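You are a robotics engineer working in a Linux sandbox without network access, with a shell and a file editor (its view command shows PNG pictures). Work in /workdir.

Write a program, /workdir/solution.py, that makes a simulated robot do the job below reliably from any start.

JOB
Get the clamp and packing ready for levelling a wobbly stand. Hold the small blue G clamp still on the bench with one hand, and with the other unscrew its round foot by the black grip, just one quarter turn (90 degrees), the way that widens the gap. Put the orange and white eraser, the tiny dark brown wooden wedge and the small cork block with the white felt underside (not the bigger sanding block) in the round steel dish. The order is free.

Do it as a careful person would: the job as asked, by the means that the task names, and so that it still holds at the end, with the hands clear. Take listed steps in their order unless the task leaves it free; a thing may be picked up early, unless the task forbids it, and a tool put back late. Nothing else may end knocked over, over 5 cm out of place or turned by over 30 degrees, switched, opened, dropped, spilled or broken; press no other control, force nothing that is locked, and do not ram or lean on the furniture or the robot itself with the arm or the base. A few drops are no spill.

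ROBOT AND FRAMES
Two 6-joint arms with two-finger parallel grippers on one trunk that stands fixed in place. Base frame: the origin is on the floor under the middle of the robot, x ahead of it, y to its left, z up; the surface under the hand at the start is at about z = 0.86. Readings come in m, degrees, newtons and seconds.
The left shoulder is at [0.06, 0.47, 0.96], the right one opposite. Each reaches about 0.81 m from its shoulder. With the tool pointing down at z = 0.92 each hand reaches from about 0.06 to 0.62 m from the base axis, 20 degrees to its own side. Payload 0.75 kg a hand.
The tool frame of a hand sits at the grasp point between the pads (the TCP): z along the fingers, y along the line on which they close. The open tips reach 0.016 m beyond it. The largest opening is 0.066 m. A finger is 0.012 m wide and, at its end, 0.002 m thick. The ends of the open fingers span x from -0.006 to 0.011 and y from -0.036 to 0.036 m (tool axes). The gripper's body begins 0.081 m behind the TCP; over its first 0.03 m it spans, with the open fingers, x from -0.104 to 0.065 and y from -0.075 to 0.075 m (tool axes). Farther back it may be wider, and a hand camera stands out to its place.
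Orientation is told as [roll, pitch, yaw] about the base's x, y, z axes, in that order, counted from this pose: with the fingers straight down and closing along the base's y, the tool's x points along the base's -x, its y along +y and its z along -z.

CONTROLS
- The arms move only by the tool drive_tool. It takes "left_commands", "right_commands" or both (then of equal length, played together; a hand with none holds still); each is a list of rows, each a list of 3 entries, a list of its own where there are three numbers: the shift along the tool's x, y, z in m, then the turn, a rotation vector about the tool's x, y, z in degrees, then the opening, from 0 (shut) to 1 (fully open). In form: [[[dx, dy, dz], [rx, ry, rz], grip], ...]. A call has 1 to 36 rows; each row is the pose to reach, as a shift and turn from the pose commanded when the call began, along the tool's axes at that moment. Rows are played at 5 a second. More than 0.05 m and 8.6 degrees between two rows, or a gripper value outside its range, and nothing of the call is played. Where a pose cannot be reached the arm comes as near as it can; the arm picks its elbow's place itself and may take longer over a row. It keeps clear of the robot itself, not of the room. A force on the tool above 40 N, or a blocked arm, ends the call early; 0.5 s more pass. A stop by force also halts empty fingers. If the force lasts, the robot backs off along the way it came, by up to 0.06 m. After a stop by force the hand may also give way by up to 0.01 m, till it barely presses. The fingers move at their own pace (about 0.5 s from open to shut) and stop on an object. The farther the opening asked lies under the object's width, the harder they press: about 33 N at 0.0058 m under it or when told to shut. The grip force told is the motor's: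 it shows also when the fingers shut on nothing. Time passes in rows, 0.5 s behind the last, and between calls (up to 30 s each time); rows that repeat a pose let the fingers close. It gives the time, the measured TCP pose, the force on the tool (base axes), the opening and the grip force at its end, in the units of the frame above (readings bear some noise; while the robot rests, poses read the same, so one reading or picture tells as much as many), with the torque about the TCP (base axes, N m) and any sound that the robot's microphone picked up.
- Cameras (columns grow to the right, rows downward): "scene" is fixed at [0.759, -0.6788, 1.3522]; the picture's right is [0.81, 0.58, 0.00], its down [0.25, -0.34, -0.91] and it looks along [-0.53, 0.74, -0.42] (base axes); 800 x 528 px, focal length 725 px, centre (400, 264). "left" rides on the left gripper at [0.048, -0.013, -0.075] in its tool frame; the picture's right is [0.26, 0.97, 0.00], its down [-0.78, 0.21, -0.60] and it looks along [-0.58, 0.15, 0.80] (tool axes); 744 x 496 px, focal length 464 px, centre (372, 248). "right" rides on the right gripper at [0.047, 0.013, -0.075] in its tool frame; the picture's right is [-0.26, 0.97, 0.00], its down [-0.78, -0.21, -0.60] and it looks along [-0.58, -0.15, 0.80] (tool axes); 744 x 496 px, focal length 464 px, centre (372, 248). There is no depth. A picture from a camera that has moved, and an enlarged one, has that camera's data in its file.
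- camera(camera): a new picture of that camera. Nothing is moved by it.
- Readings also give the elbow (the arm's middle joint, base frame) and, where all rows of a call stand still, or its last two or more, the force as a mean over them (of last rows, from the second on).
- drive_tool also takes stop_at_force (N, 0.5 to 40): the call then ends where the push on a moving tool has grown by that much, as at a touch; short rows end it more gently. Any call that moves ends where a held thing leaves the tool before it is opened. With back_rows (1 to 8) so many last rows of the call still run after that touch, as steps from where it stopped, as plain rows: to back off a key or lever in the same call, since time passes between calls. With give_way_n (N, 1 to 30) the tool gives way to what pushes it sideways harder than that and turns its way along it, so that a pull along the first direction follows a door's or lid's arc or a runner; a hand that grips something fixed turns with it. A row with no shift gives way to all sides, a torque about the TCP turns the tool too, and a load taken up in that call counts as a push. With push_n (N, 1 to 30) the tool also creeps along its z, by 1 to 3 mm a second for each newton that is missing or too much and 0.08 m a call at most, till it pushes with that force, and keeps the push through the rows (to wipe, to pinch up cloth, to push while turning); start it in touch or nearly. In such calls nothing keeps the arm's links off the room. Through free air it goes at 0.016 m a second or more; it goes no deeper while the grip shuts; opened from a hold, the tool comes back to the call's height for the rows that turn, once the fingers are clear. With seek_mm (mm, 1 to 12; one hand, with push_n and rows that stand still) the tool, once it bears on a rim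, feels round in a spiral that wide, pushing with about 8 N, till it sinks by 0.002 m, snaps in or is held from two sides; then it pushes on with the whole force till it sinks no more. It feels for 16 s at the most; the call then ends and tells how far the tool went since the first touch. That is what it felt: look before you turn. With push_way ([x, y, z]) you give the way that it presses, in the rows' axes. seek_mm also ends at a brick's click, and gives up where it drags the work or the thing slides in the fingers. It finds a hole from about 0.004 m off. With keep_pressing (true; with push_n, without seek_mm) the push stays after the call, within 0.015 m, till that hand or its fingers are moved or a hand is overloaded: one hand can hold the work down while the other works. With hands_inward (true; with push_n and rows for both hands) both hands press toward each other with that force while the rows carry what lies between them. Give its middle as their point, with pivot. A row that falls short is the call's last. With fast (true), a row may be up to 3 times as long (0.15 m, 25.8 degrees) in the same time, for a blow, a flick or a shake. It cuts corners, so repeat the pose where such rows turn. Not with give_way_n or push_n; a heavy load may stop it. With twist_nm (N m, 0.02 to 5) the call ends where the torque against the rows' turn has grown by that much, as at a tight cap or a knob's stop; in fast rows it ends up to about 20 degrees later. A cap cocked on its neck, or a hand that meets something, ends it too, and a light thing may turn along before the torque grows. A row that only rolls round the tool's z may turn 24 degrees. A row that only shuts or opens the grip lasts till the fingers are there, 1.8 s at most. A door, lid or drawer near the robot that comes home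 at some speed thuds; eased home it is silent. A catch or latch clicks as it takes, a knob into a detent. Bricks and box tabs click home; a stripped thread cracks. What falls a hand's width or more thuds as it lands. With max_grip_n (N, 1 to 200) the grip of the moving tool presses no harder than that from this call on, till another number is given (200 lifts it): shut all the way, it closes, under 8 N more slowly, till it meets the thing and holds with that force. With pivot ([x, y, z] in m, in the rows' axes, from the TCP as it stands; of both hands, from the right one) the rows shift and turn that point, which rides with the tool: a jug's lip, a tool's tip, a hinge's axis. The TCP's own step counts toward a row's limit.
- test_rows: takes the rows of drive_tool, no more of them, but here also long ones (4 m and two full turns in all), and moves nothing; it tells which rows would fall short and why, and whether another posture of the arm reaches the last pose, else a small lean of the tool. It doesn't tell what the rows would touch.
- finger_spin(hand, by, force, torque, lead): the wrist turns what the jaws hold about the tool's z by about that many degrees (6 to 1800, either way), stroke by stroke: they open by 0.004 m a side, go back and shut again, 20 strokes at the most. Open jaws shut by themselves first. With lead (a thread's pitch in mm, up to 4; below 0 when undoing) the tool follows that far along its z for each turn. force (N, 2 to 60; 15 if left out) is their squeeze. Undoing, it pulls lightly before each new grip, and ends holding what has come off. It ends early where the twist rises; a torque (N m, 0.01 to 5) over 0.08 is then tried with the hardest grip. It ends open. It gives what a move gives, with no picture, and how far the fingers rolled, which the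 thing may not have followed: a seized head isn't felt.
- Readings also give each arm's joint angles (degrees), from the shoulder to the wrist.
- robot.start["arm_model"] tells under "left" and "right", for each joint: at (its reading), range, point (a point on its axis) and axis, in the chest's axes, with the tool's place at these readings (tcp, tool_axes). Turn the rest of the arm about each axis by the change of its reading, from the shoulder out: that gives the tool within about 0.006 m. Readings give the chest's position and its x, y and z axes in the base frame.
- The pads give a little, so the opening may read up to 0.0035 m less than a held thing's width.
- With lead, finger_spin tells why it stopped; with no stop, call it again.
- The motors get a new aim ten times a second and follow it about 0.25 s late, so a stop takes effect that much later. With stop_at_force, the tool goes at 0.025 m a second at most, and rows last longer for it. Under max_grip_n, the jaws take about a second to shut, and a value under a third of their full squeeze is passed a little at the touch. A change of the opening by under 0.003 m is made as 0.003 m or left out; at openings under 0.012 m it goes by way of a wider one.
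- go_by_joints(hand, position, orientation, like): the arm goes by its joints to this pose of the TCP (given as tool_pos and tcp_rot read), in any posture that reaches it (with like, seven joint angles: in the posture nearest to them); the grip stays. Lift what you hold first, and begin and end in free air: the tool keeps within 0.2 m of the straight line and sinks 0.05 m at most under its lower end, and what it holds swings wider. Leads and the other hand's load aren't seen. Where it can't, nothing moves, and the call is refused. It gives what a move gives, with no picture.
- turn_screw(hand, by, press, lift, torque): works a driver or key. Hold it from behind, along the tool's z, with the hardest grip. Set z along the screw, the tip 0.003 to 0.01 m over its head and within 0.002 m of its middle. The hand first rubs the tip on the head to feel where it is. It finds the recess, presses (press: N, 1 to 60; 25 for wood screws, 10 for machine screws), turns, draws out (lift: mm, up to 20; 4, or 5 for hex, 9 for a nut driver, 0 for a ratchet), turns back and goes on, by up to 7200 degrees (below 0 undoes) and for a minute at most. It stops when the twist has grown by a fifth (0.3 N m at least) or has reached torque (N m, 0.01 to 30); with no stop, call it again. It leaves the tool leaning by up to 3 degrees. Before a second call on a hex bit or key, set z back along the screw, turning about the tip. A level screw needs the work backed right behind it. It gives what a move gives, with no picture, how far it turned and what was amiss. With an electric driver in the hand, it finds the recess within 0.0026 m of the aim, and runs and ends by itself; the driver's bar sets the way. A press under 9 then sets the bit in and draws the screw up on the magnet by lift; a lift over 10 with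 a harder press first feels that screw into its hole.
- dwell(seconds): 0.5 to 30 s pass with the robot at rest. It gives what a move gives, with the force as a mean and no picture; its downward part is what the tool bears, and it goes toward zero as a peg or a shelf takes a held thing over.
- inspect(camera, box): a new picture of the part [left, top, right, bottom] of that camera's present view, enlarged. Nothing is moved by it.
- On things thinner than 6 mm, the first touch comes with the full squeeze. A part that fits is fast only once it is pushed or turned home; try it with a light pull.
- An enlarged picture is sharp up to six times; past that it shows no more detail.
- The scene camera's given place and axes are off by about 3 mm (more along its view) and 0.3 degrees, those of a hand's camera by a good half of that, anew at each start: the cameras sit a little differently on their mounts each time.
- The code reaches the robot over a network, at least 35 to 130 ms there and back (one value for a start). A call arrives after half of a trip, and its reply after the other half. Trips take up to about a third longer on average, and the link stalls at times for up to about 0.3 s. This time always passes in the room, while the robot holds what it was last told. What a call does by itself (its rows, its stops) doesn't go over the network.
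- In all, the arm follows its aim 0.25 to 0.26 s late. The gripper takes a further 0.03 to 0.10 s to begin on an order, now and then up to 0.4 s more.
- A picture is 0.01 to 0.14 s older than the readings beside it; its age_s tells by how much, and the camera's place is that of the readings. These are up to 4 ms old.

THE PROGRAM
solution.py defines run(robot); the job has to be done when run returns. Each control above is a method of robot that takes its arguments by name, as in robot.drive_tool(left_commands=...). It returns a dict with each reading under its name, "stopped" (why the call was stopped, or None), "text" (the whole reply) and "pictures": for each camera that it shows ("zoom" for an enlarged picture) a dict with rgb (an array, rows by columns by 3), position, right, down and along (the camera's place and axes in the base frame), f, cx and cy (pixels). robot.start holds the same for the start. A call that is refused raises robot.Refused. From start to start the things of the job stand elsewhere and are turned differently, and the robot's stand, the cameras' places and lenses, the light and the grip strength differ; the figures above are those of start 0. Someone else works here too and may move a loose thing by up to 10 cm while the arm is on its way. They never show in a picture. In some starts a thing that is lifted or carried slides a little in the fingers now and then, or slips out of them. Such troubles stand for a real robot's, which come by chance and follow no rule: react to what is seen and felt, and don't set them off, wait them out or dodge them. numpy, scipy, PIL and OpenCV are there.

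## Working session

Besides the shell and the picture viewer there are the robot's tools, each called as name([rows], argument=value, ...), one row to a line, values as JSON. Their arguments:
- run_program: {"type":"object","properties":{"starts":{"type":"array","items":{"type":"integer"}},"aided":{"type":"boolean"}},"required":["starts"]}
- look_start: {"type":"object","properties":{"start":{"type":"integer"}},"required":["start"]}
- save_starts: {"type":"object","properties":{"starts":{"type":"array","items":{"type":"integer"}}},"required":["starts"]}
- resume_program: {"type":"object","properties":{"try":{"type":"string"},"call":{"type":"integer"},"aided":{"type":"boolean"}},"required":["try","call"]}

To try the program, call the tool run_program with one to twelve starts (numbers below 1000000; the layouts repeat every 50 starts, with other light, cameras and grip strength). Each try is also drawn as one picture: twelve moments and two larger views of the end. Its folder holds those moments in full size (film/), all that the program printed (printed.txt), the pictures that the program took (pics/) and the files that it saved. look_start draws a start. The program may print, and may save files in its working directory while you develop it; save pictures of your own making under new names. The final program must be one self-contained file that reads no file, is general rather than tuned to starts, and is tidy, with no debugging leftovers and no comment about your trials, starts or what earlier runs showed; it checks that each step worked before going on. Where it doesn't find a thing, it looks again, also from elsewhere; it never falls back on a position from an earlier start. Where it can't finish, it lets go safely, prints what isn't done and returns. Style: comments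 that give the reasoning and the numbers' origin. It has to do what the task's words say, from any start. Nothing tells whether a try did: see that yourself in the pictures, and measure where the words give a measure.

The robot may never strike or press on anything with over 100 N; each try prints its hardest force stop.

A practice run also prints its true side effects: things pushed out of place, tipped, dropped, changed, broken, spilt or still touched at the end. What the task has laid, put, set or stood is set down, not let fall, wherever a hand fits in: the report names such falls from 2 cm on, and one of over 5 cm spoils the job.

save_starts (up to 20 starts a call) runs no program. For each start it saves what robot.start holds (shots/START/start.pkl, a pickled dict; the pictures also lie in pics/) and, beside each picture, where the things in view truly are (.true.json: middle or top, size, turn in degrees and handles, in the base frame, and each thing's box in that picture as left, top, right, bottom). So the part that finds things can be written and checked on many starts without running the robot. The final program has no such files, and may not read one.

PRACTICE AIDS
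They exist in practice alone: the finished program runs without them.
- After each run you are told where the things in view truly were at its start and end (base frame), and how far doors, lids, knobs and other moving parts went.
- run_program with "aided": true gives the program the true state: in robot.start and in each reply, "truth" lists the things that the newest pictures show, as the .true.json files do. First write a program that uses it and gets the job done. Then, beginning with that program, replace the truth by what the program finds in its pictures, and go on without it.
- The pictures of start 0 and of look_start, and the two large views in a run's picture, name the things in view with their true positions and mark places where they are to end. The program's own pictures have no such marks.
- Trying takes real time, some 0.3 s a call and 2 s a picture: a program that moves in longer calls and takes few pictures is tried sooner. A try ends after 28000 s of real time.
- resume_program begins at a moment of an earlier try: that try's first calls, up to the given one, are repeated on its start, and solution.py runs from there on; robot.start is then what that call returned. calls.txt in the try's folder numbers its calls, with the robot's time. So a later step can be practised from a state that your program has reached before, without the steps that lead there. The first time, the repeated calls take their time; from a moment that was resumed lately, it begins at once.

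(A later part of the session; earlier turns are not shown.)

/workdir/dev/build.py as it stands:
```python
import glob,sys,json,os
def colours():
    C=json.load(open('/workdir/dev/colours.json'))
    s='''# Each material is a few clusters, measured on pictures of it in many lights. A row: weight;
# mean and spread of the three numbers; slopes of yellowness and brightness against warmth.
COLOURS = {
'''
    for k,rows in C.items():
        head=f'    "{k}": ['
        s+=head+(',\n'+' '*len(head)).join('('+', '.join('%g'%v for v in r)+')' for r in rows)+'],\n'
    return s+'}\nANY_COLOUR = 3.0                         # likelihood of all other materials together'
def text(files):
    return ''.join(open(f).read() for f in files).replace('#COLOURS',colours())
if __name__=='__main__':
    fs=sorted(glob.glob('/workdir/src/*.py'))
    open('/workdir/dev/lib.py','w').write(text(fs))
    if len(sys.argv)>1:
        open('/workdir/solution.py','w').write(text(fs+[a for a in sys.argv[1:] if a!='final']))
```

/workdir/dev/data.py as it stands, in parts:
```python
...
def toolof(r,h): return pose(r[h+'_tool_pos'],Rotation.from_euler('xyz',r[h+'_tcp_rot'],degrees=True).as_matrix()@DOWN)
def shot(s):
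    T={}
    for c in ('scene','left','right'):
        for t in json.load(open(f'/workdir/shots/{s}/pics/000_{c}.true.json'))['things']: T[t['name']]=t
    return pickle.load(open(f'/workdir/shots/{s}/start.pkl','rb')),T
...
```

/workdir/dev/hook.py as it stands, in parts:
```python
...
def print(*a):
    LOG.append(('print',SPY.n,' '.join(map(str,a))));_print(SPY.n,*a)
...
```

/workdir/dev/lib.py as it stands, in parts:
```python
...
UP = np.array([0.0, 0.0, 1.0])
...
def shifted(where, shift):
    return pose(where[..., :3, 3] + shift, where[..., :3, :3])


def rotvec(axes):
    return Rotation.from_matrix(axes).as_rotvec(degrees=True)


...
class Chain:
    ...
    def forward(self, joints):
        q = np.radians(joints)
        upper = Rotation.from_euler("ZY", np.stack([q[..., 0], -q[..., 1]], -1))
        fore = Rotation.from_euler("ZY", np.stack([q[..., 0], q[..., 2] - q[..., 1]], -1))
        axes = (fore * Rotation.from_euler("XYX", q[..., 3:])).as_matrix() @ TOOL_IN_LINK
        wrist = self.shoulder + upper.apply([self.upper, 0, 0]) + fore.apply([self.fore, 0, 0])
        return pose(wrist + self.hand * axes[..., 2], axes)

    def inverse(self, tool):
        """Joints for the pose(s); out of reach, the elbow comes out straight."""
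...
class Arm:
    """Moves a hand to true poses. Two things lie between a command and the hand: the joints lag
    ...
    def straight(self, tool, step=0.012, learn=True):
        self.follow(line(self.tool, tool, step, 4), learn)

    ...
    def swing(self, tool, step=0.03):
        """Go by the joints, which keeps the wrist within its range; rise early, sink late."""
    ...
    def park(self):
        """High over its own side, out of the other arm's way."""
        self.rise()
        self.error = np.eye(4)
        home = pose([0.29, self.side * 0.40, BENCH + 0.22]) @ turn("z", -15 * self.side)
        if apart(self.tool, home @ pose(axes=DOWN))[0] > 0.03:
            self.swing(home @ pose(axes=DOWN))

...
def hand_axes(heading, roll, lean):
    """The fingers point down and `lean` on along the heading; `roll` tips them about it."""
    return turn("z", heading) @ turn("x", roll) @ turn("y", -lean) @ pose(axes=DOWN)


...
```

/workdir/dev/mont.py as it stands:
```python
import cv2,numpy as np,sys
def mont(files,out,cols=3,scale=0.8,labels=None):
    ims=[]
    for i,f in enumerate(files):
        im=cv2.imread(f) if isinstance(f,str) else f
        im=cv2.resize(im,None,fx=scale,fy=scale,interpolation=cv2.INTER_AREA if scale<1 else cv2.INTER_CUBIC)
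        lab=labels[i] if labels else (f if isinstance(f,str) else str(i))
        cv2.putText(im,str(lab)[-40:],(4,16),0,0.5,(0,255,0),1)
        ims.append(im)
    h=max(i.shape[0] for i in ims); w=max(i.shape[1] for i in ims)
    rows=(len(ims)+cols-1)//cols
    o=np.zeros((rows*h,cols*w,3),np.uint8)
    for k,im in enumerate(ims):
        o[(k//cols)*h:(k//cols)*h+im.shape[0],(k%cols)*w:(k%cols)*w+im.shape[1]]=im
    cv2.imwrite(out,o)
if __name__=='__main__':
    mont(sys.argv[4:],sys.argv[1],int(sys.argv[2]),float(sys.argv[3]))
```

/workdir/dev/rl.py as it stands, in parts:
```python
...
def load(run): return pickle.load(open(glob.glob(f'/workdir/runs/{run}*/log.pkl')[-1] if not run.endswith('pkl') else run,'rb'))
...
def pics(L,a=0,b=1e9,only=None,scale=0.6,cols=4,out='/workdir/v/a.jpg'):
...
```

```bash
cd /workdir; python dev/rl.py 007_start0 0 84 | cut -c1-190
```

```text
2 r park/swing 13 to [ 290. -400. 1080.] err [ 0.7  0.1 -0.4] 0.1
4 l hover/swing 11 to [ 463.   36. 1007.] err [0.6 0.1 1.4] 0.0
5 in dish cork block {'merit': 0.0, 'due': 0.0}
5 in dish wedge {'merit': 0.0, 'due': 0.0}
5 in dish eraser {'merit': 0.0, 'due': 0.0}
6 l hover/swing 8 to [ 512.  206. 1007.] err [ 0.9 -1.1  0.2] 0.3
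7 place eraser {'cost': 0.47, 'lying': [579.0, -18.0, 874.0], 'dish': [552.0, -27.0, 860.0]}
8 l pack/swing 11 to [533.  24. 950.] err [-1.5 -0.1 -0.2] 0.3
10 scene dish {'merit': 0.92, 'visible': 0.99, 'at': [554.0, -30.0, 860.0]}
11 l approach/swing 17 to [510. 175. 935.] err [-1.2  1.  -2.1] 0.3
13 l grip 38.6 -> 39.0 F 0.0 [6.4, -7.0, -4.6]
14 l approach/straight 5 to [540. 185. 902.] err [-1.  -0.5  0.3] 0.5
16 l approach/straight 4 to [560. 191. 880.] err [-1.  -2.5  2.3] 0.4
17 l approach/settle 1 to [560. 191. 880.] err [-0.2 -2.2  2.5] 0.5
18 l approach/settle 1 to [560. 191. 880.] err [ 0.  -1.8  2.5] 0.5
19 l grip 0.0 -> 20.9 F 33.0 [-12.4, 7.4, 8.2]
20 l pick/straight 5 to [560. 193. 939.] err [ 1.8  5.8 -3.4] 0.9
21 in hand eraser {'merit': 0.67, 'visible': 0.68, 'change': 2.2, 'angle': 4.76}
22 l rise/straight 1 to [562. 198. 946.] err [ 1.6  4.3 -0.4] 0.5
23 l pack/swing 16 to [572. -15. 941.] err [ 0.1  0.5 -4.7] 0.5
24 scene dish {'merit': 0.93, 'visible': 0.82, 'at': [554.0, -29.0, 860.0]}
25 in hand eraser {'merit': 0.48, 'visible': 0.71, 'change': 5.9, 'angle': 6.33}
25 place eraser {'cost': 0.64, 'lying': [579.0, -18.0, 874.0], 'dish': [552.0, -27.0, 860.0]}
26 l pack/swing 2 to [571. -14. 938.] err [-0.1  0.3  0.9] 0.3
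27 l pack/straight 6 to [574. -18. 895.] err [ 1.4 -0.2  4.9] 0.5
27 down eraser {'at': [579.0, -11.0, 881.0]}
28 l grip 29.6 -> 29.6 F 0.1 [15.9, -13.3, 3.9]
29 l pack/straight 4 to [571. -14. 938.] err [ 0.9 -0.8  8. ] 1.0
30 l rise/straight 1 to [571. -15. 960.] err [-0.4  0.3 -2.4] 0.4
31 l hover/swing 6 to [ 461.   39. 1007.] err [-1.1  1.4 -4.5] 0.6
32 in dish cork block {'merit': 0.0, 'due': 0.0}
32 in dish wedge {'merit': 0.0, 'due': 0.0}
32 in dish eraser {'merit': 0.59, 'due': 1.0}
33 l hover/swing 15 to [ 435.  378. 1012.] err [ 1.5  1.5 -2.6] 0.9
34 place wedge {'cost': 0.25, 'lying': [534.0, -26.0, 874.0], 'dish': [552.0, -26.0, 860.0]}
35 l pack/swing 16 to [529.  36. 950.] err [ 1.8  0.2 -1.1] 0.6
37 scene dish {'merit': 0.88, 'visible': 1.0, 'at': [554.0, -30.0, 860.0]}
38 l approach/swing 17 to [441. 398. 940.] err [-0.9  2.7  1.3] 0.8
40 l grip 36.0 -> 35.7 F 0.0 [12.1, 0.0, -0.1]
41 l approach/straight 5 to [465. 383. 904.] err [-0.6 -0.6 -0.7] 0.6
43 l approach/straight 4 to [481. 372. 881.] err [1.3 1.4 2.8] 0.3
44 l approach/settle 1 to [481. 372. 881.] err [2.3 1.  2.6] 0.5
45 l approach/settle 1 to [481. 372. 881.] err [2.2 1.  2.6] 0.7
46 l grip 0.0 -> 18.9 F 33.3 [-1.5, 1.7, 13.6]
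47 l pick/straight 5 to [481. 368. 939.] err [-2.  -2.8 -0.9] 0.6
48 in hand wedge {'merit': 0.9, 'visible': 0.65, 'change': 4.2, 'angle': 1.69}
49 l pack/swing 27 to [534. -25. 944.] err [-2.8 -2.5 -7. ] 0.6
50 scene dish {'merit': 0.91, 'visible': 0.82, 'at': [554.0, -28.0, 860.0]}
51 in hand wedge {'merit': 0.9, 'visible': 0.65, 'change': 0.2, 'angle': 0.58}
51 place wedge {'cost': 0.09, 'lying': [534.0, -26.0, 874.0], 'dish': [552.0, -26.0, 860.0]}
52 l pack/swing 2 to [534. -25. 944.] err [-0.5 -2.1 -0.3] 0.1
53 l pack/straight 6 to [534. -25. 900.] err [0.2 0.3 1.6] 0.5
53 down wedge {'at': [534.0, -28.0, 879.0]}
54 l grip 27.0 -> 26.9 F 0.0 [13.7, -10.6, 1.9]
55 l pack/straight 4 to [534. -25. 944.] err [ 1.5  0.9 -0.7] 0.3
56 l rise/straight 1 to [532. -21. 960.] err [ 0.6  1.3 -2.2] 0.2
57 l hover/swing 9 to [ 461.   39. 1007.] err [ 0.2 -2.2 -0.5] 0.2
58 in dish cork block {'merit': 0.0, 'due': 0.0}
58 in dish wedge {'merit': 0.81, 'due': 1.0}
58 in dish eraser {'merit': 0.6, 'due': 1.0}
59 l park/swing 19 to [ 290.  400. 1080.] err [-1.3 -2.1 -1.6] 0.5
60 r hover/swing 6 to [ 294. -272. 1022.] err [-0.8 -0.1 -1.5] 0.5
61 place cork block {'cost': 0.4, 'lying': [534.0, -27.0, 874.0], 'dish': [552.0, -27.0, 860.0]}
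62 r pack/swing 14 to [527. -78. 965.] err [-0.6 -1.2  1.8] 0.4
64 scene dish {'merit': 0.85, 'visible': 0.7, 'at': [553.0, -27.0, 860.0]}
65 r approach/swing 14 to [ 294. -287.  952.] err [0.7 1.1 1.7] 0.4
67 r grip 61.0 -> 61.0 F 0.1 [9.6, 6.0, 2.4]
68 r approach/straight 5 to [ 313. -270.  914.] err [-0.  -0.  -0.9] 0.8
70 r approach/settle 1 to [ 313. -270.  914.] err [2.1 1.2 2.4] 0.6
71 r approach/settle 1 to [ 313. -270.  914.] err [ 1.6 -0.1  0.7] 0.4
72 r approach/straight 4 to [ 325. -259.  889.] err [-1.4 -0.7 -1.2] 0.4
73 r approach/settle 1 to [ 325. -259.  889.] err [-0.5  0.3 -0.3] 0.1
74 r grip 0.0 -> 43.8 F 32.6 [-8.7, -5.7, 0.9]
75 r pick/straight 5 to [ 326. -258.  945.] err [-0.  -0.2  0.1] 0.2
76 in hand cork block {'merit': 0.93, 'visible': 0.63, 'change': 0.6, 'angle': 0.6}
77 r pack/swing 21 to [533. -31. 947.] err [ 0.5 -0.2  0.6] 0.5
78 scene dish {'merit': 0.89, 'visible': 0.71, 'at': [553.0, -27.0, 860.0]}
79 in hand cork block {'merit': 0.91, 'visible': 0.62, 'change': 0.1, 'angle': 0.23}
79 place cork block {'cost': 0.39, 'lying': [534.0, -27.0, 874.0], 'dish': [552.0, -27.0, 860.0]}
80 r pack/swing 2 to [523. -39. 945.] err [-1.  -2.7 -3.6] 0.7
81 r pack/straight 6 to [534. -29. 901.] err [ 3.2  3.2 21.3] 2.2
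81 the cork block has met something on its way down
82 r rise/straight 2 to [526. -36. 955.] err [-0.5  1.3 -0.6] 0.2
83 r recover/swing 20 to [ 326. -258.  945.] err [1.  0.8 1. ] 0.5
84 r recover/straight 8 to [ 326. -258.  889.] err [-0.4  0.5  0.4] 0.3
```

View /workdir/v/a.jpg

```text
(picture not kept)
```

```bash
cd /workdir; cat > dev/t1.py <<'E'
from rl import *
import rl
ims=[]
for run,a,b in (('007_start0',137,154),('007_start8',134,143),('007_start19',6,15),('007_start19',181,188)):
    L=load(run);pics(L,a,b,lambda e:e[2]!='scene',scale=0.5,cols=6,out='v/b.png');ims.append(cv2.imread('v/b.png'))
cv2.imwrite('v/a.jpg',np.concatenate(ims,0))
E
python dev/t1.py; python dev/rl.py 007_start8 134 146 | cut -c1-150; python dev/t1.py
```

```text
134 r hover/swing 20 to [ 475. -118. 1030.] err [ 1.5  0.2 -1.5] 0.3
135 in dish cork block {'merit': 0.0, 'due': 0.0}
135 in dish wedge {'merit': 0.67, 'due': 1.0}
135 in dish eraser {'merit': 0.77, 'due': 1.0}
136 r park/swing 15 to [ 290. -400. 1080.] err [-0.  -0.5 -0.1] 0.1
137 l hover/swing 18 to [ 357.   26. 1000.] err [ 1.3  0.8 -1.4] 0.4
139 l approach/swing 10 to [372.   2. 953.] err [-1.3 -1.8 -2.6] 0.6
141 l grip 31.6 -> 31.9 F 0.0 [-8.6, 17.5, -3.5]
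142 l approach/straight 4 to [394.   2. 913.] err [ 1.2 -0.8  2.5] 0.4
143 the clamp is out of sight
144 l rise/straight 3 to [395.   2. 960.] err [ 0.3 -0.  -0.2] 0.2
145 l hover/swing 10 to [458. -12. 995.] err [-0.1  0.7 -1.4] 0.4
146 in dish cork block {'merit': 0.0, 'due': 0.0}
146 in dish wedge {'merit': 0.72, 'due': 1.0}
146 in dish eraser {'merit': 0.47, 'due': 1.0}
```

View /workdir/v/a.jpg

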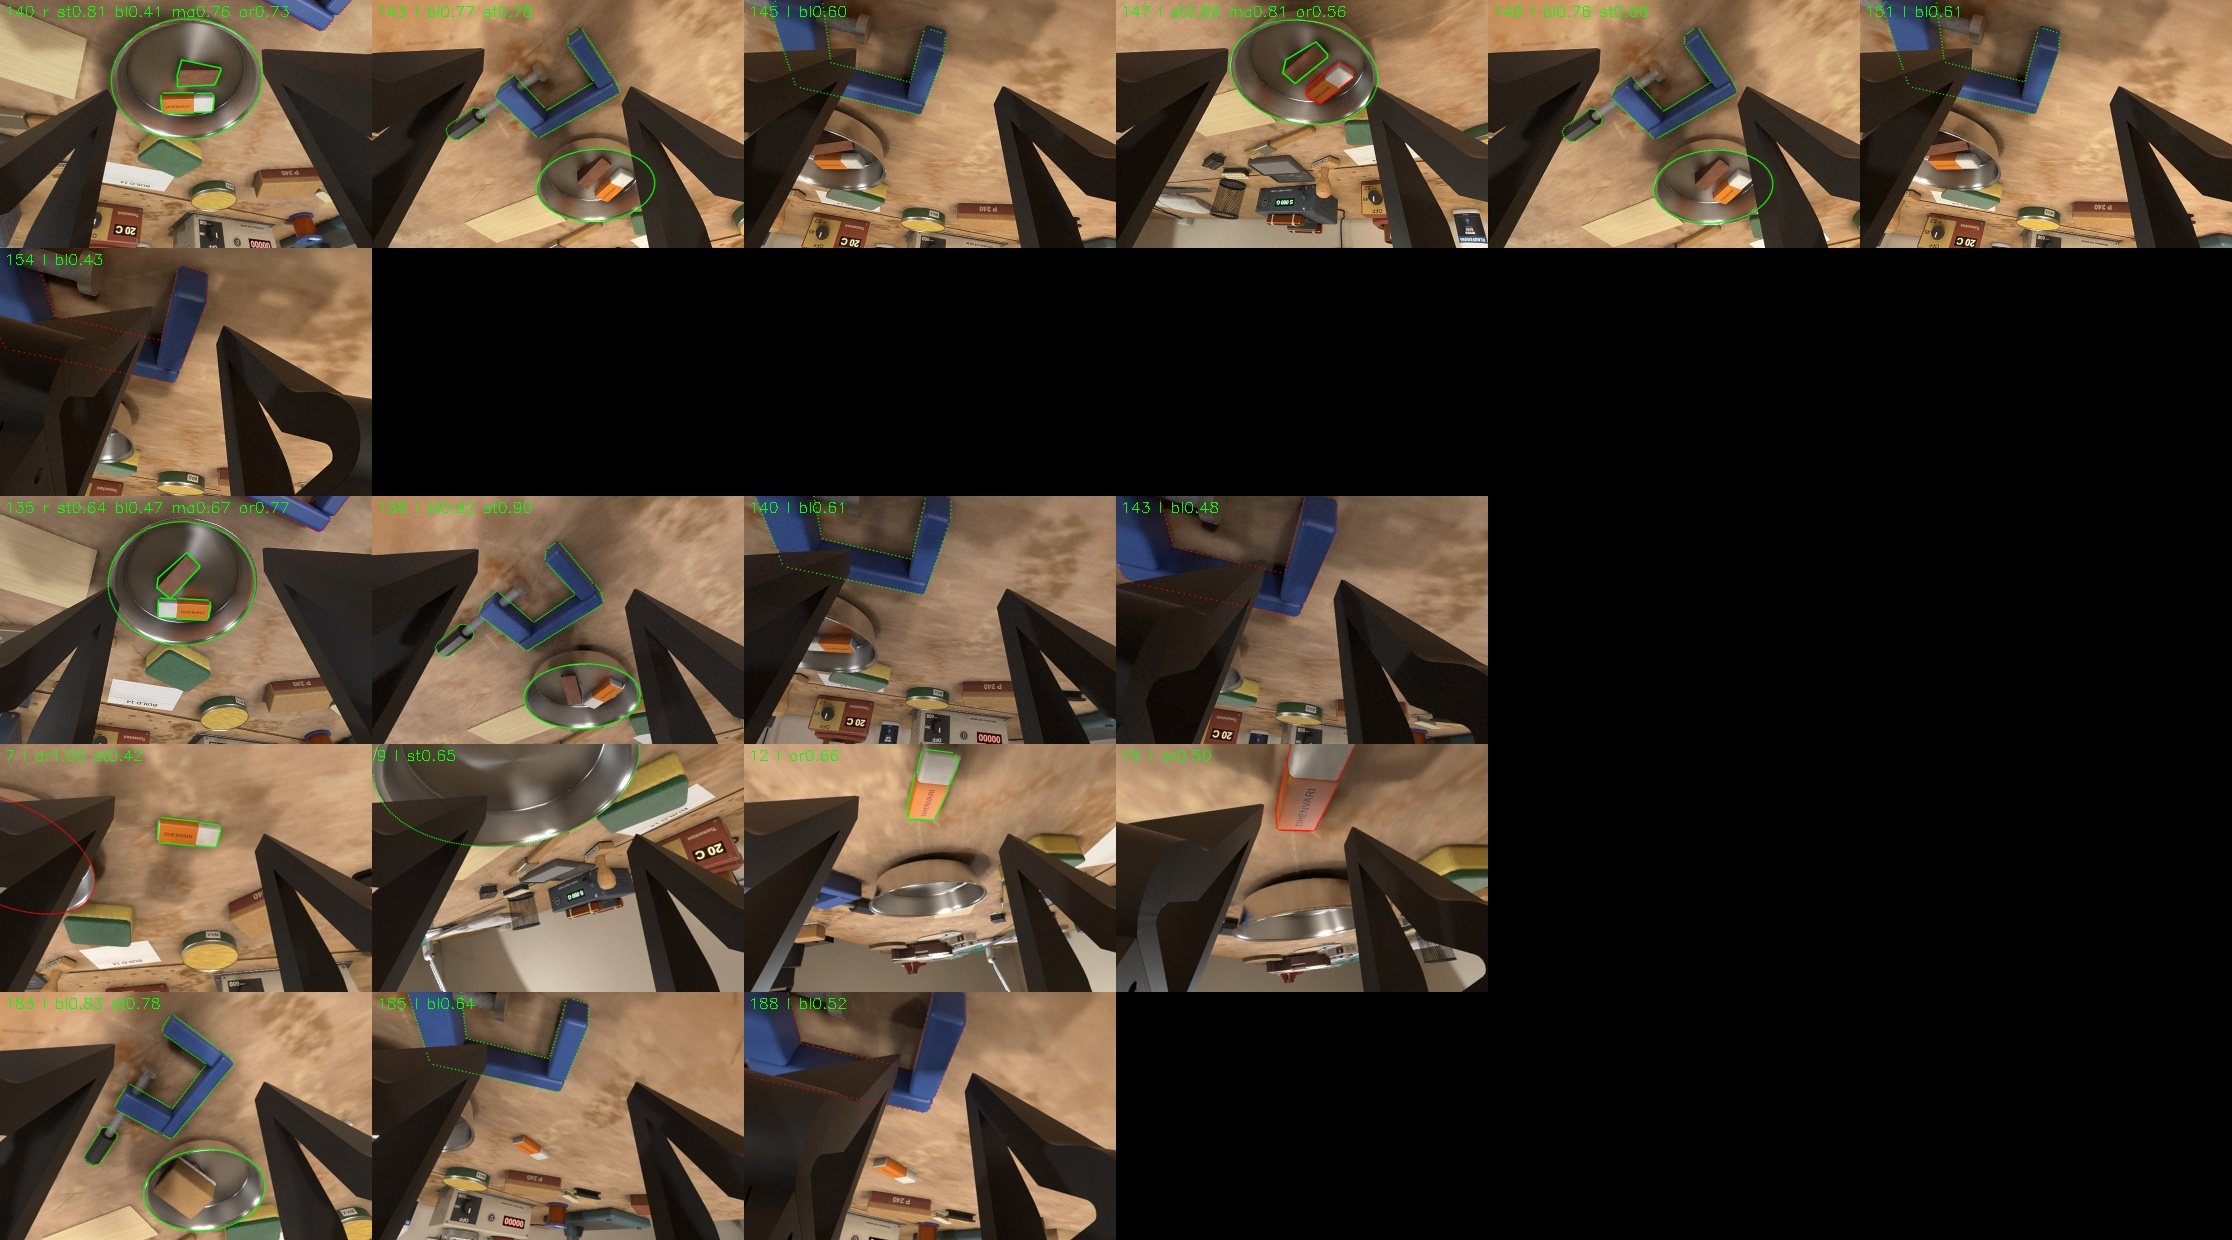

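```bash
cd /workdir; python dev/rl.py 007_start19 46 125 | cut -c1-170 | grep -v "in dish" | awk '$1<70 || $1>100'; python - <<'E'
import sys;sys.path.insert(0,'dev')
from rl import *
L=load('007_start19')
for e in L:
    if e[0]=='call' and (56<=e[1]<=66 or 115<=e[1]<=124):
        r=e[4];h='left' if 'left_commands' in e[3] or e[3].get('hand')=='left' else 'right'
        print(e[1],e[2],h,r[h+'_tool_pos'],r[h+'_wrist_force'],r[h+'_joint angles'],r[h+'_finger_gap'])
E
```

```text
46 place wedge {'cost': 1.05, 'lying': [583.0, 31.0, 874.0], 'dish': [601.0, 40.0, 860.0]}
47 l pack/swing 11 to [543.  57. 958.] err [-1.7  1.3 -1. ] 0.6
49 scene dish {'merit': 0.92, 'visible': 1.0, 'at': [606.0, 37.0, 860.0]}
50 l approach/swing 14 to [400. 258. 940.] err [ 1.4 -0.3  4.2] 0.9
52 l grip 36.0 -> 36.0 F 0.0 [9.2, -5.7, -4.1]
53 l approach/straight 5 to [419. 237. 904.] err [-1.7  2.3 -1.8] 0.4
55 l approach/straight 4 to [431. 222. 881.] err [-1.5  1.5 -0. ] 0.2
56 l approach/settle 1 to [431. 222. 881.] err [ 0.5 -0.8  0.1] 0.2
57 l grip 0.0 -> 18.9 F 26.0 [-7.5, 3.9, 3.4]
58 l pick/straight 5 to [432. 220. 937.] err [-1.2  0.   0.6] 0.6
59 in hand wedge {'merit': 0.86, 'visible': 0.61, 'change': 0.7, 'angle': 1.19}
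60 l pack/swing 16 to [586.  36. 940.] err [-0.5  0.2 -1.5] 0.4
61 scene dish {'merit': 0.9, 'visible': 0.86, 'at': [607.0, 36.0, 860.0]}
62 in hand wedge {'merit': 0.88, 'visible': 0.62, 'change': 0.2, 'angle': 0.71}
62 place wedge {'cost': 1.06, 'lying': [583.0, 31.0, 874.0], 'dish': [601.0, 40.0, 860.0]}
63 STOP time: 107.0
left_tool_pos: [0.5843, 0.0409, 0.9334]
left_tcp_rot: [-18.5, -26.1, 10.8]
left_wrist_force: [-19.9, 18.7, -4.7]
left_wrist_torque: [0.19, 0.14, 0.06]
left_finger_gap: 0.0189
left_grasp_force: 25.7
left_joint angles: [41.6, 53.3, 0.0, 34.3, -8.9, 62.0, 50.1]
left_elbow: [0.2661, 0.287, 1.0912]
right_tool_pos: [0.2885, -0.4012, 1.0811]
right_tcp_rot: [-0.2, -0.6, 14.8]
right_wrist_force: [1.2, 1.1, -0.1]
right_wrist_torque: [0.01, -0.03, 0.0]
right_finger_gap: 0.066
right_grasp_force: 0.0
right_joint angles: [17.0, -23.1, 0.0, 109.0, -0.2, 93.5, 2.1]
right_elbow: [0.0001, -0.4879, 1.259]
left joints allow a turn about the tool's z of: [220.0, -120.0]
chest position: [-0.0002, 0.0,
63 the left arm was stopped: stopped in row 3 (left hand): the force on the tool passed its limit at 40 N (the readings are from after the stop); the commanded pose is no
65 l rise/straight 1 to [579.  42. 947.] err [-0.9  2.1 -0.5] 0.4
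66 l recover/swing 16 to [432. 220. 937.] err [-0.5 -1.7 -0.9] 0.5
67 l recover/straight 7 to [432. 220. 881.] err [ 1.  -0.6  0.9] 0.3
68 l grip 27.9 -> 27.9 F 0.1 [-2.0, 1.0, 0.4]
69 l withdraw/straight 7 to [402. 256. 940.] err [ 2.9 -0.3 -0.1] 0.8
101 r pack/swing 13 to [519.   4. 950.] err [-1.8  0.6  0. ] 0.2
103 scene dish {'merit': 0.9, 'visible': 1.0, 'at': [606.0, 38.0, 860.0]}
104 r approach/swing 14 to [ 260. -153.  939.] err [ 1.   1.  -1.4] 0.2
106 r grip 61.0 -> 61.0 F 0.0 [5.1, 13.8, -2.8]
107 r approach/straight 5 to [ 294. -156.  909.] err [ 2.5 -0.3 -0. ] 0.2
109 r approach/straight 4 to [ 317. -159.  889.] err [-0.4 -0.1  0.6] 0.1
110 r grip 0.0 -> 43.9 F 25.8 [-5.2, -9.4, 1.8]
111 r pick/straight 5 to [ 317. -159.  945.] err [-0.4 -1.9 -1.5] 0.3
112 in hand cork block {'merit': 0.87, 'visible': 0.66, 'change': 0.6, 'angle': 0.64}
113 r pack/swing 21 to [572.  25. 947.] err [ 1.1 -0.8  3. ] 0.4
114 scene dish {'merit': 0.83, 'visible': 0.85, 'at': [607.0, 35.0, 860.0]}
115 in hand cork block {'merit': 0.83, 'visible': 0.66, 'change': 0.2, 'angle': 0.13}
115 place cork block {'cost': 5.17, 'lying': [582.0, 32.0, 874.0], 'dish': [600.0, 41.0, 860.0]}
116 r pack/swing 2 to [572.  25. 947.] err [-2.1 -0.4 -7.5] 0.8
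117 r pack/straight 5 to [576.  29. 903.] err [ 3.9  0.2 16.3] 1.6
117 the cork block has met something on its way down
118 r rise/straight 2 to [576.  25. 955.] err [2.9 0.  5.6] 0.5
119 STOP time: 201.9
left_tool_pos: [0.2895, 0.4009, 1.0811]
left_tcp_rot: [0.0, -0.3, -14.8]
left_wrist_force: [2.4, -0.5, 1.5]
left_wrist_torque: [-0.04, 0.12, -0.03]
left_finger_gap: 0.066
left_grasp_force: 0.1
left_joint angles: [16.7, -22.6, 0.0, 108.6, 0.0, 93.8, 1.8]
left_elbow: [0.0019, 0.487, 1.2601]
right_tool_pos: [0.5746, 0.0128, 0.9663]
right_tcp_rot: [1.4, -45.1, 20.8]
right_wrist_force: [-6.6, -6.2, -1.2]
right_wrist_torque: [-0.32, 0.19, -0.22]
right_finger_gap: 0.0439
right_grasp_force: 26.2
right_joint angles: [48.1, 53.1, 0.0, 34.1, -22.3, 52.8, 33.7]
right_elbow: [0.2441, -0.2649, 1.093]
right joints allow a turn about the tool's z of: [140.0, -200.0]
chest position: [-0.0002, 0.0
119 the right arm was stopped: stopped in row 5 (right hand): the force on the tool passed its limit at 40 N (the readings are from after the stop); the commanded pose is
121 STOP time: 203.8
left_tool_pos: [0.2895, 0.4009, 1.081]
left_tcp_rot: [0.0, -0.3, -14.9]
left_wrist_force: [1.4, -0.4, 1.7]
left_wrist_torque: [-0.02, 0.1, -0.03]
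left_finger_gap: 0.066
left_grasp_force: 0.2
left_joint angles: [16.7, -22.6, 0.0, 108.6, 0.0, 93.8, 1.8]
left_elbow: [0.0019, 0.487, 1.2601]
right_tool_pos: [0.567, 0.0066, 0.9847]
right_tcp_rot: [0.4, -43.1, 23.6]
right_wrist_force: [-5.3, -6.5, 1.4]
right_wrist_torque: [-0.2, 0.31, -0.15]
right_finger_gap: 0.066
right_grasp_force: 0.0
right_joint angles: [47.7, 50.8, 0.0, 34.0, -19.1, 56.1, 28.9]
right_elbow: [0.242, -0.27, 1.104]
right joints allow a turn about the tool's z of: [140.0, -200.0]
chest position: [-0.0002, 0.0, 0.9602]

121 the right arm was stopped: stopped in row 3 (right hand): the force on the tool passed its limit at 40 N (the readings are from after the stop); the commanded pose is
123 r hover/swing 4 to [502. -28. 995.] err [-0.9  1.3  8.2] 1.0
125 r park/swing 20 to [ 290. -400. 1080.] err [0.5 1.9 1.9] 0.5
56 drive_tool left [0.4389, 0.2262, 0.8797] [-14.0, 7.2, 2.1] [27.6, 12.5, 0.0, 116.1, 27.1, 26.2, -43.3] 0.036
57 drive_tool left [0.4392, 0.2252, 0.8797] [-7.5, 3.9, 3.4] [27.7, 12.6, 0.0, 116.0, 27.4, 26.1, -43.5] 0.0189
58 drive_tool left [0.438, 0.2252, 0.9362] [0.3, 1.1, -10.1] [27.8, 6.6, 0.0, 111.4, 20.0, 36.3, -34.8] 0.0189
60 drive_tool left [0.5869, 0.0388, 0.9354] [-27.7, 24.1, -5.5] [39.7, 54.3, 0.0, 32.0, -1.5, 62.6, 46.2] 0.0189
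63 drive_tool left [0.5843, 0.0409, 0.9334] [-19.9, 18.7, -4.7] [41.6, 53.3, 0.0, 34.3, -8.9, 62.0, 50.1] 0.0189
64 go_by_joints left [0.5825, 0.042, 0.9367] [-27.4, 23.4, -5.6] [41.6, 54.3, 0.0, 31.5, -8.4, 65.1, 49.5] 0.0189
65 drive_tool left [0.5795, 0.0462, 0.9439] [27.7, -24.7, 3.4] [41.6, 50.6, 0.0, 37.4, -9.0, 61.7, 50.4] 0.0189
66 drive_tool left [0.4387, 0.2235, 0.9347] [15.0, -8.8, -2.3] [27.9, 7.0, 0.0, 111.4, 20.5, 35.9, -35.2] 0.0189
116 drive_tool right [0.5758, 0.0135, 0.936] [-0.3, -0.6, 2.3] [47.5, 55.3, 0.0, 34.6, -20.2, 51.6, 31.0] 0.0439
117 drive_tool right [0.5855, 0.0176, 0.9158] [8.3, 10.0, 12.4] [47.2, 57.4, 0.0, 35.5, -22.2, 46.6, 33.3] 0.0439
118 drive_tool right [0.5848, 0.0141, 0.9573] [-3.3, -4.8, -10.3] [47.2, 56.0, 0.0, 30.3, -20.8, 52.7, 30.7] 0.0439
119 drive_tool right [0.5746, 0.0128, 0.9663] [-6.6, -6.2, -1.2] [48.1, 53.1, 0.0, 34.1, -22.3, 52.8, 33.7] 0.0439
120 go_by_joints right [0.5733, 0.0121, 0.9682] [-24.6, -28.6, -6.1] [48.1, 54.1, 0.0, 31.2, -21.4, 55.8, 32.2] 0.0439
121 drive_tool right [0.567, 0.0066, 0.9847] [-5.3, -6.5, 1.4] [47.7, 50.8, 0.0, 34.0, -19.1, 56.1, 28.9] 0.066
122 go_by_joints right [0.5661, 0.0054, 0.987] [-24.9, -27.9, -7.1] [47.7, 51.7, 0.0, 31.3, -18.7, 58.9, 28.0] 0.066
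123 drive_tool right [0.5011, -0.0269, 1.0034] [24.5, 25.7, 6.9] [45.5, 40.4, 0.0, 43.2, -1.2, 70.5, 2.2] 0.066
```

```bash
cd /workdir; cat > dev/t_force.py <<'E'
from rl import *
import matplotlib;matplotlib.use('Agg');import matplotlib.pyplot as plt
runs=sys.argv[1:]
fig,ax=plt.subplots(1,1,figsize=(10,6))
for run in runs:
    L=load(run);X=[]
    for e in L:
        if e[0]=='call':
            r=e[4];h='left' if 'left_commands' in e[3] or e[3].get('hand')=='left' else 'right'
            X.append((r[h+'_joint angles'][3],norm(r[h+'_wrist_force']),bool(r['stopped'])))
    X=np.array(X);ax.plot(X[:,0],X[:,1],'.',label=run);ax.plot(X[X[:,2]>0,0],X[X[:,2]>0,1],'kx')
b=np.linspace(20,90);ax.plot(b,20/np.sin(np.radians(b)));ax.legend();ax.grid();plt.savefig('v/a.png',dpi=80)
E
python dev/t_force.py 007_start0 007_start8 007_start19 006_start0 || echo nompl; python - <<'E'
import sys;sys.path.insert(0,'dev')
from data import *
class Rb: pass
st,T=shot(0);r=Rb();r.start=st;L=Arm(r,'left');c=L.chain;print(c.upper,c.fore,c.hand,c.shoulder)
print('   ',np.arange(0,76,10))
for d in (0.55,0.6,0.63,0.66,0.69,0.72,0.75):
    t=shifted(hand_axes(0,0,np.arange(0,76,10.)),c.shoulder*[1,1,0]+[d,0,0.9]);print(d,c.inverse(t)[:,2].round(),c.inverse(shifted(t,0.045*UP))[:,2].round())
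D=[]
for s in range(35):
    st,T=shot(s);p=np.array(T['steel parts dish']['centre']);e=np.array(T['eraser']['centre']);D.append([norm(p[:2]-[0.06,0.47]),norm(p[:2]-[0.06,-0.47]),norm(e[:2]-[0.06,0.47])])
print(np.sort(np.array(D),0).T.round(2))
E
```

```text
nompl
0.30587868510244387 0.29999433327981384 0.1997164239615761 [0.06 0.47 0.96]
    [ 0 10 20 30 40 50 60 70]
0.55 [ 41.  57.  69.  80.  89.  97. 103. 107.] [ 33.  51.  65.  76.  86.  94. 101. 106.]
0.6 [ 0. 33. 51. 64. 75. 83. 90. 94.] [ 0. 23. 45. 60. 72. 81. 88. 93.]
0.63 [ 0.  0. 36. 53. 65. 75. 82. 86.] [ 0.  0. 28. 48. 62. 72. 80. 85.]
0.66 [ 0.  0.  5. 39. 54. 65. 72. 78.] [ 0.  0.  0. 32. 50. 62. 71. 77.]
0.69 [ 0.  0.  0. 15. 40. 53. 62. 68.] [ 0.  0.  0.  0. 35. 50. 60. 67.]
0.72 [ 0.  0.  0.  0. 17. 39. 50. 57.] [ 0.  0.  0.  0.  0. 35. 48. 56.]
0.75 [ 0.  0.  0.  0.  0. 15. 35. 44.] [ 0.  0.  0.  0.  0.  0. 31. 42.]
[[0.61 0.61 0.62 0.62 0.63 0.64 0.65 0.65 0.65 0.65 0.65 0.65 0.67 0.69 0.69 0.69 0.69 0.69 0.69 0.69 0.69 0.69 0.69 0.7  0.7  0.7  0.71 0.72 0.72 0.72 0.72 0.72 0.72 0.72 0.74]
 [0.59 0.6  0.62 0.64 0.64 0.64 0.64 0.64 0.64 0.65 0.66 0.66 0.66 0.67 0.67 0.67 0.67 0.67 0.67 0.67 0.67 0.68 0.7  0.71 0.71 0.71 0.71 0.71 0.71 0.72 0.73 0.74 0.74 0.74 0.75]
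 [0.53 0.53 0.56 0.56 0.57 0.57 0.58 0.58 0.58 0.59 0.59 0.59 0.59 0.59 0.6  0.6  0.61 0.61 0.61 0.61 0.61 0.62 0.62 0.63 0.63 0.63 0.64 0.64 0.65 0.68 0.68 0.68 0.69 0.69 0.7 ]]Traceback (most recent call last):
  File "/workdir/dev/t_force.py", line 2, in <module>
    import matplotlib;matplotlib.use('Agg');import matplotlib.pyplot as plt
    ^^^^^^^^^^^^^^^^^
ModuleNotFoundError: No module named 'matplotlib'
```

```bash
cd /workdir; cat > dev/t_force.py <<'E'
from rl import *
class Rb: pass
for run in sys.argv[1:]:
    L=load(run);r0=Rb();r0.start=L[0][2];A={h:Arm(r0,h) for h in('left','right')};X={h:[] for h in A}
    for e in L:
        if e[0]=='call':
            r=e[4];h='left' if 'left_commands' in e[3] or e[3].get('hand')=='left' else 'right'
            T=toolof(r,h);c=A[h].chain;q=c.inverse(T);w=np.r_[r[h+'_wrist_force'],r[h+'_wrist_torque']]
            F=c.forward(q+0.01*np.eye(6));T0=c.forward(q)
            J=np.c_[(F-T0)[:,:3,3],np.radians(rotvec(F[:,:3,:3]@T0[:3,:3].T))]/np.radians(0.01)
            X[h].append(np.r_[q[2],norm(w[:3]),J@w])
    for h in X:
        x=np.array(X[h]);print(run,h,len(x),'tau p5',np.percentile(x[:,2:5],3,axis=0).round(1),'p95',np.percentile(x[:,2:5],97,axis=0).round(1),end=' | ')
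        for lo in (14,20,25,30,35,40,45,50,60):
            m=(x[:,0]>=lo)&(x[:,0]<lo+(5 if lo<50 else 10))
            if m.any(): print('%d:%.0f'%(lo,x[m,1].max()),end=' ')
        print()
E
python dev/t_force.py 007_start0 007_start8 007_start19 006_start0
```

```text
007_start0 left 61 tau p5 [-2.8 -4.4 -6.7] p95 [1.8 5.4 6.6] | 14:33 20:33 25:17 35:32 40:27 45:23 50:28 60:23 
007_start0 right 112 tau p5 [-1.7 -4.4 -8.5] p95 [1.5 7.6 7.2] | 14:35 20:33 25:38 30:34 40:27 50:22 
007_start8 left 72 tau p5 [-1.8 -4.5 -6.2] p95 [1.6 3.4 5.8] | 14:32 20:31 25:34 30:36 35:25 40:28 45:28 50:22 
007_start8 right 108 tau p5 [-1.1 -4.  -9.7] p95 [ 1.  12.2  7.1] | 20:19 25:32 30:31 35:28 40:26 50:19 60:19 
007_start19 left 166 tau p5 [-3.1 -4.5 -7.6] p95 [0.8 3.6 7.6] | 20:39 25:37 30:33 35:35 40:29 45:27 50:24 60:25 
007_start19 right 41 tau p5 [-2.1 -4.1 -6.6] p95 [1.3 2.7 7.9] | 20:38 30:36 40:29 45:27 50:23 
006_start0 left 113 tau p5 [-1.2 -4.5 -6.9] p95 [2.2 3.6 7.4] | 14:38 20:35 25:33 30:33 35:33 40:28 45:25 50:16 60:23 
006_start0 right 46 tau p5 [-0.8 -4.  -4.3] p95 [0.4 1.3 7.5] | 25:32 30:29 35:30 40:29 45:26 50:22 
```

```bash
cd /workdir; cat > dev/x_force.py <<'E'

def run(robot):
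    for name in ('left','right'):
        A=Arm(robot,name);A.park();c=A.chain;h=-30*A.side
        def at(b):
            ds=np.arange(0.55,0.78,0.001);T=shifted(hand_axes(h,0,35.),c.shoulder*[1,1,0]+ds[:,None]*[np.cos(np.radians(h)),np.sin(np.radians(h)),0]+[0,0,0.99])
            return T[np.argmin(abs(c.inverse(T)[:,2]-b))]
        def go(T,step):
            n=0
            while n<8:
                try: A.straight(T,step);break
                except Trouble as t: n+=1;A.aim=A.reading;A.way=np.zeros(6)
            return n
        last={}
        note=A.note
        def nn(r): last['F']=norm(r[name+'_wrist_force']);note(r)
        A.note=nn
        A.swing(at(55));o=name[0]
        for step in (0.003,0.012,0.025):
            a=go(at(29),step);f=last['F'];b=go(at(16),step);g=last['F'];a2=go(at(29),step);f2=last['F'];d=go(at(55),step)
            o+=' |%d%d%d%d %.0f %.0f %.0f'%(a,b,a2,d,f,g,f2)
        print(o);A.park()
E
python dev/build.py dev/x_force.py
```

```text
(no output)
```

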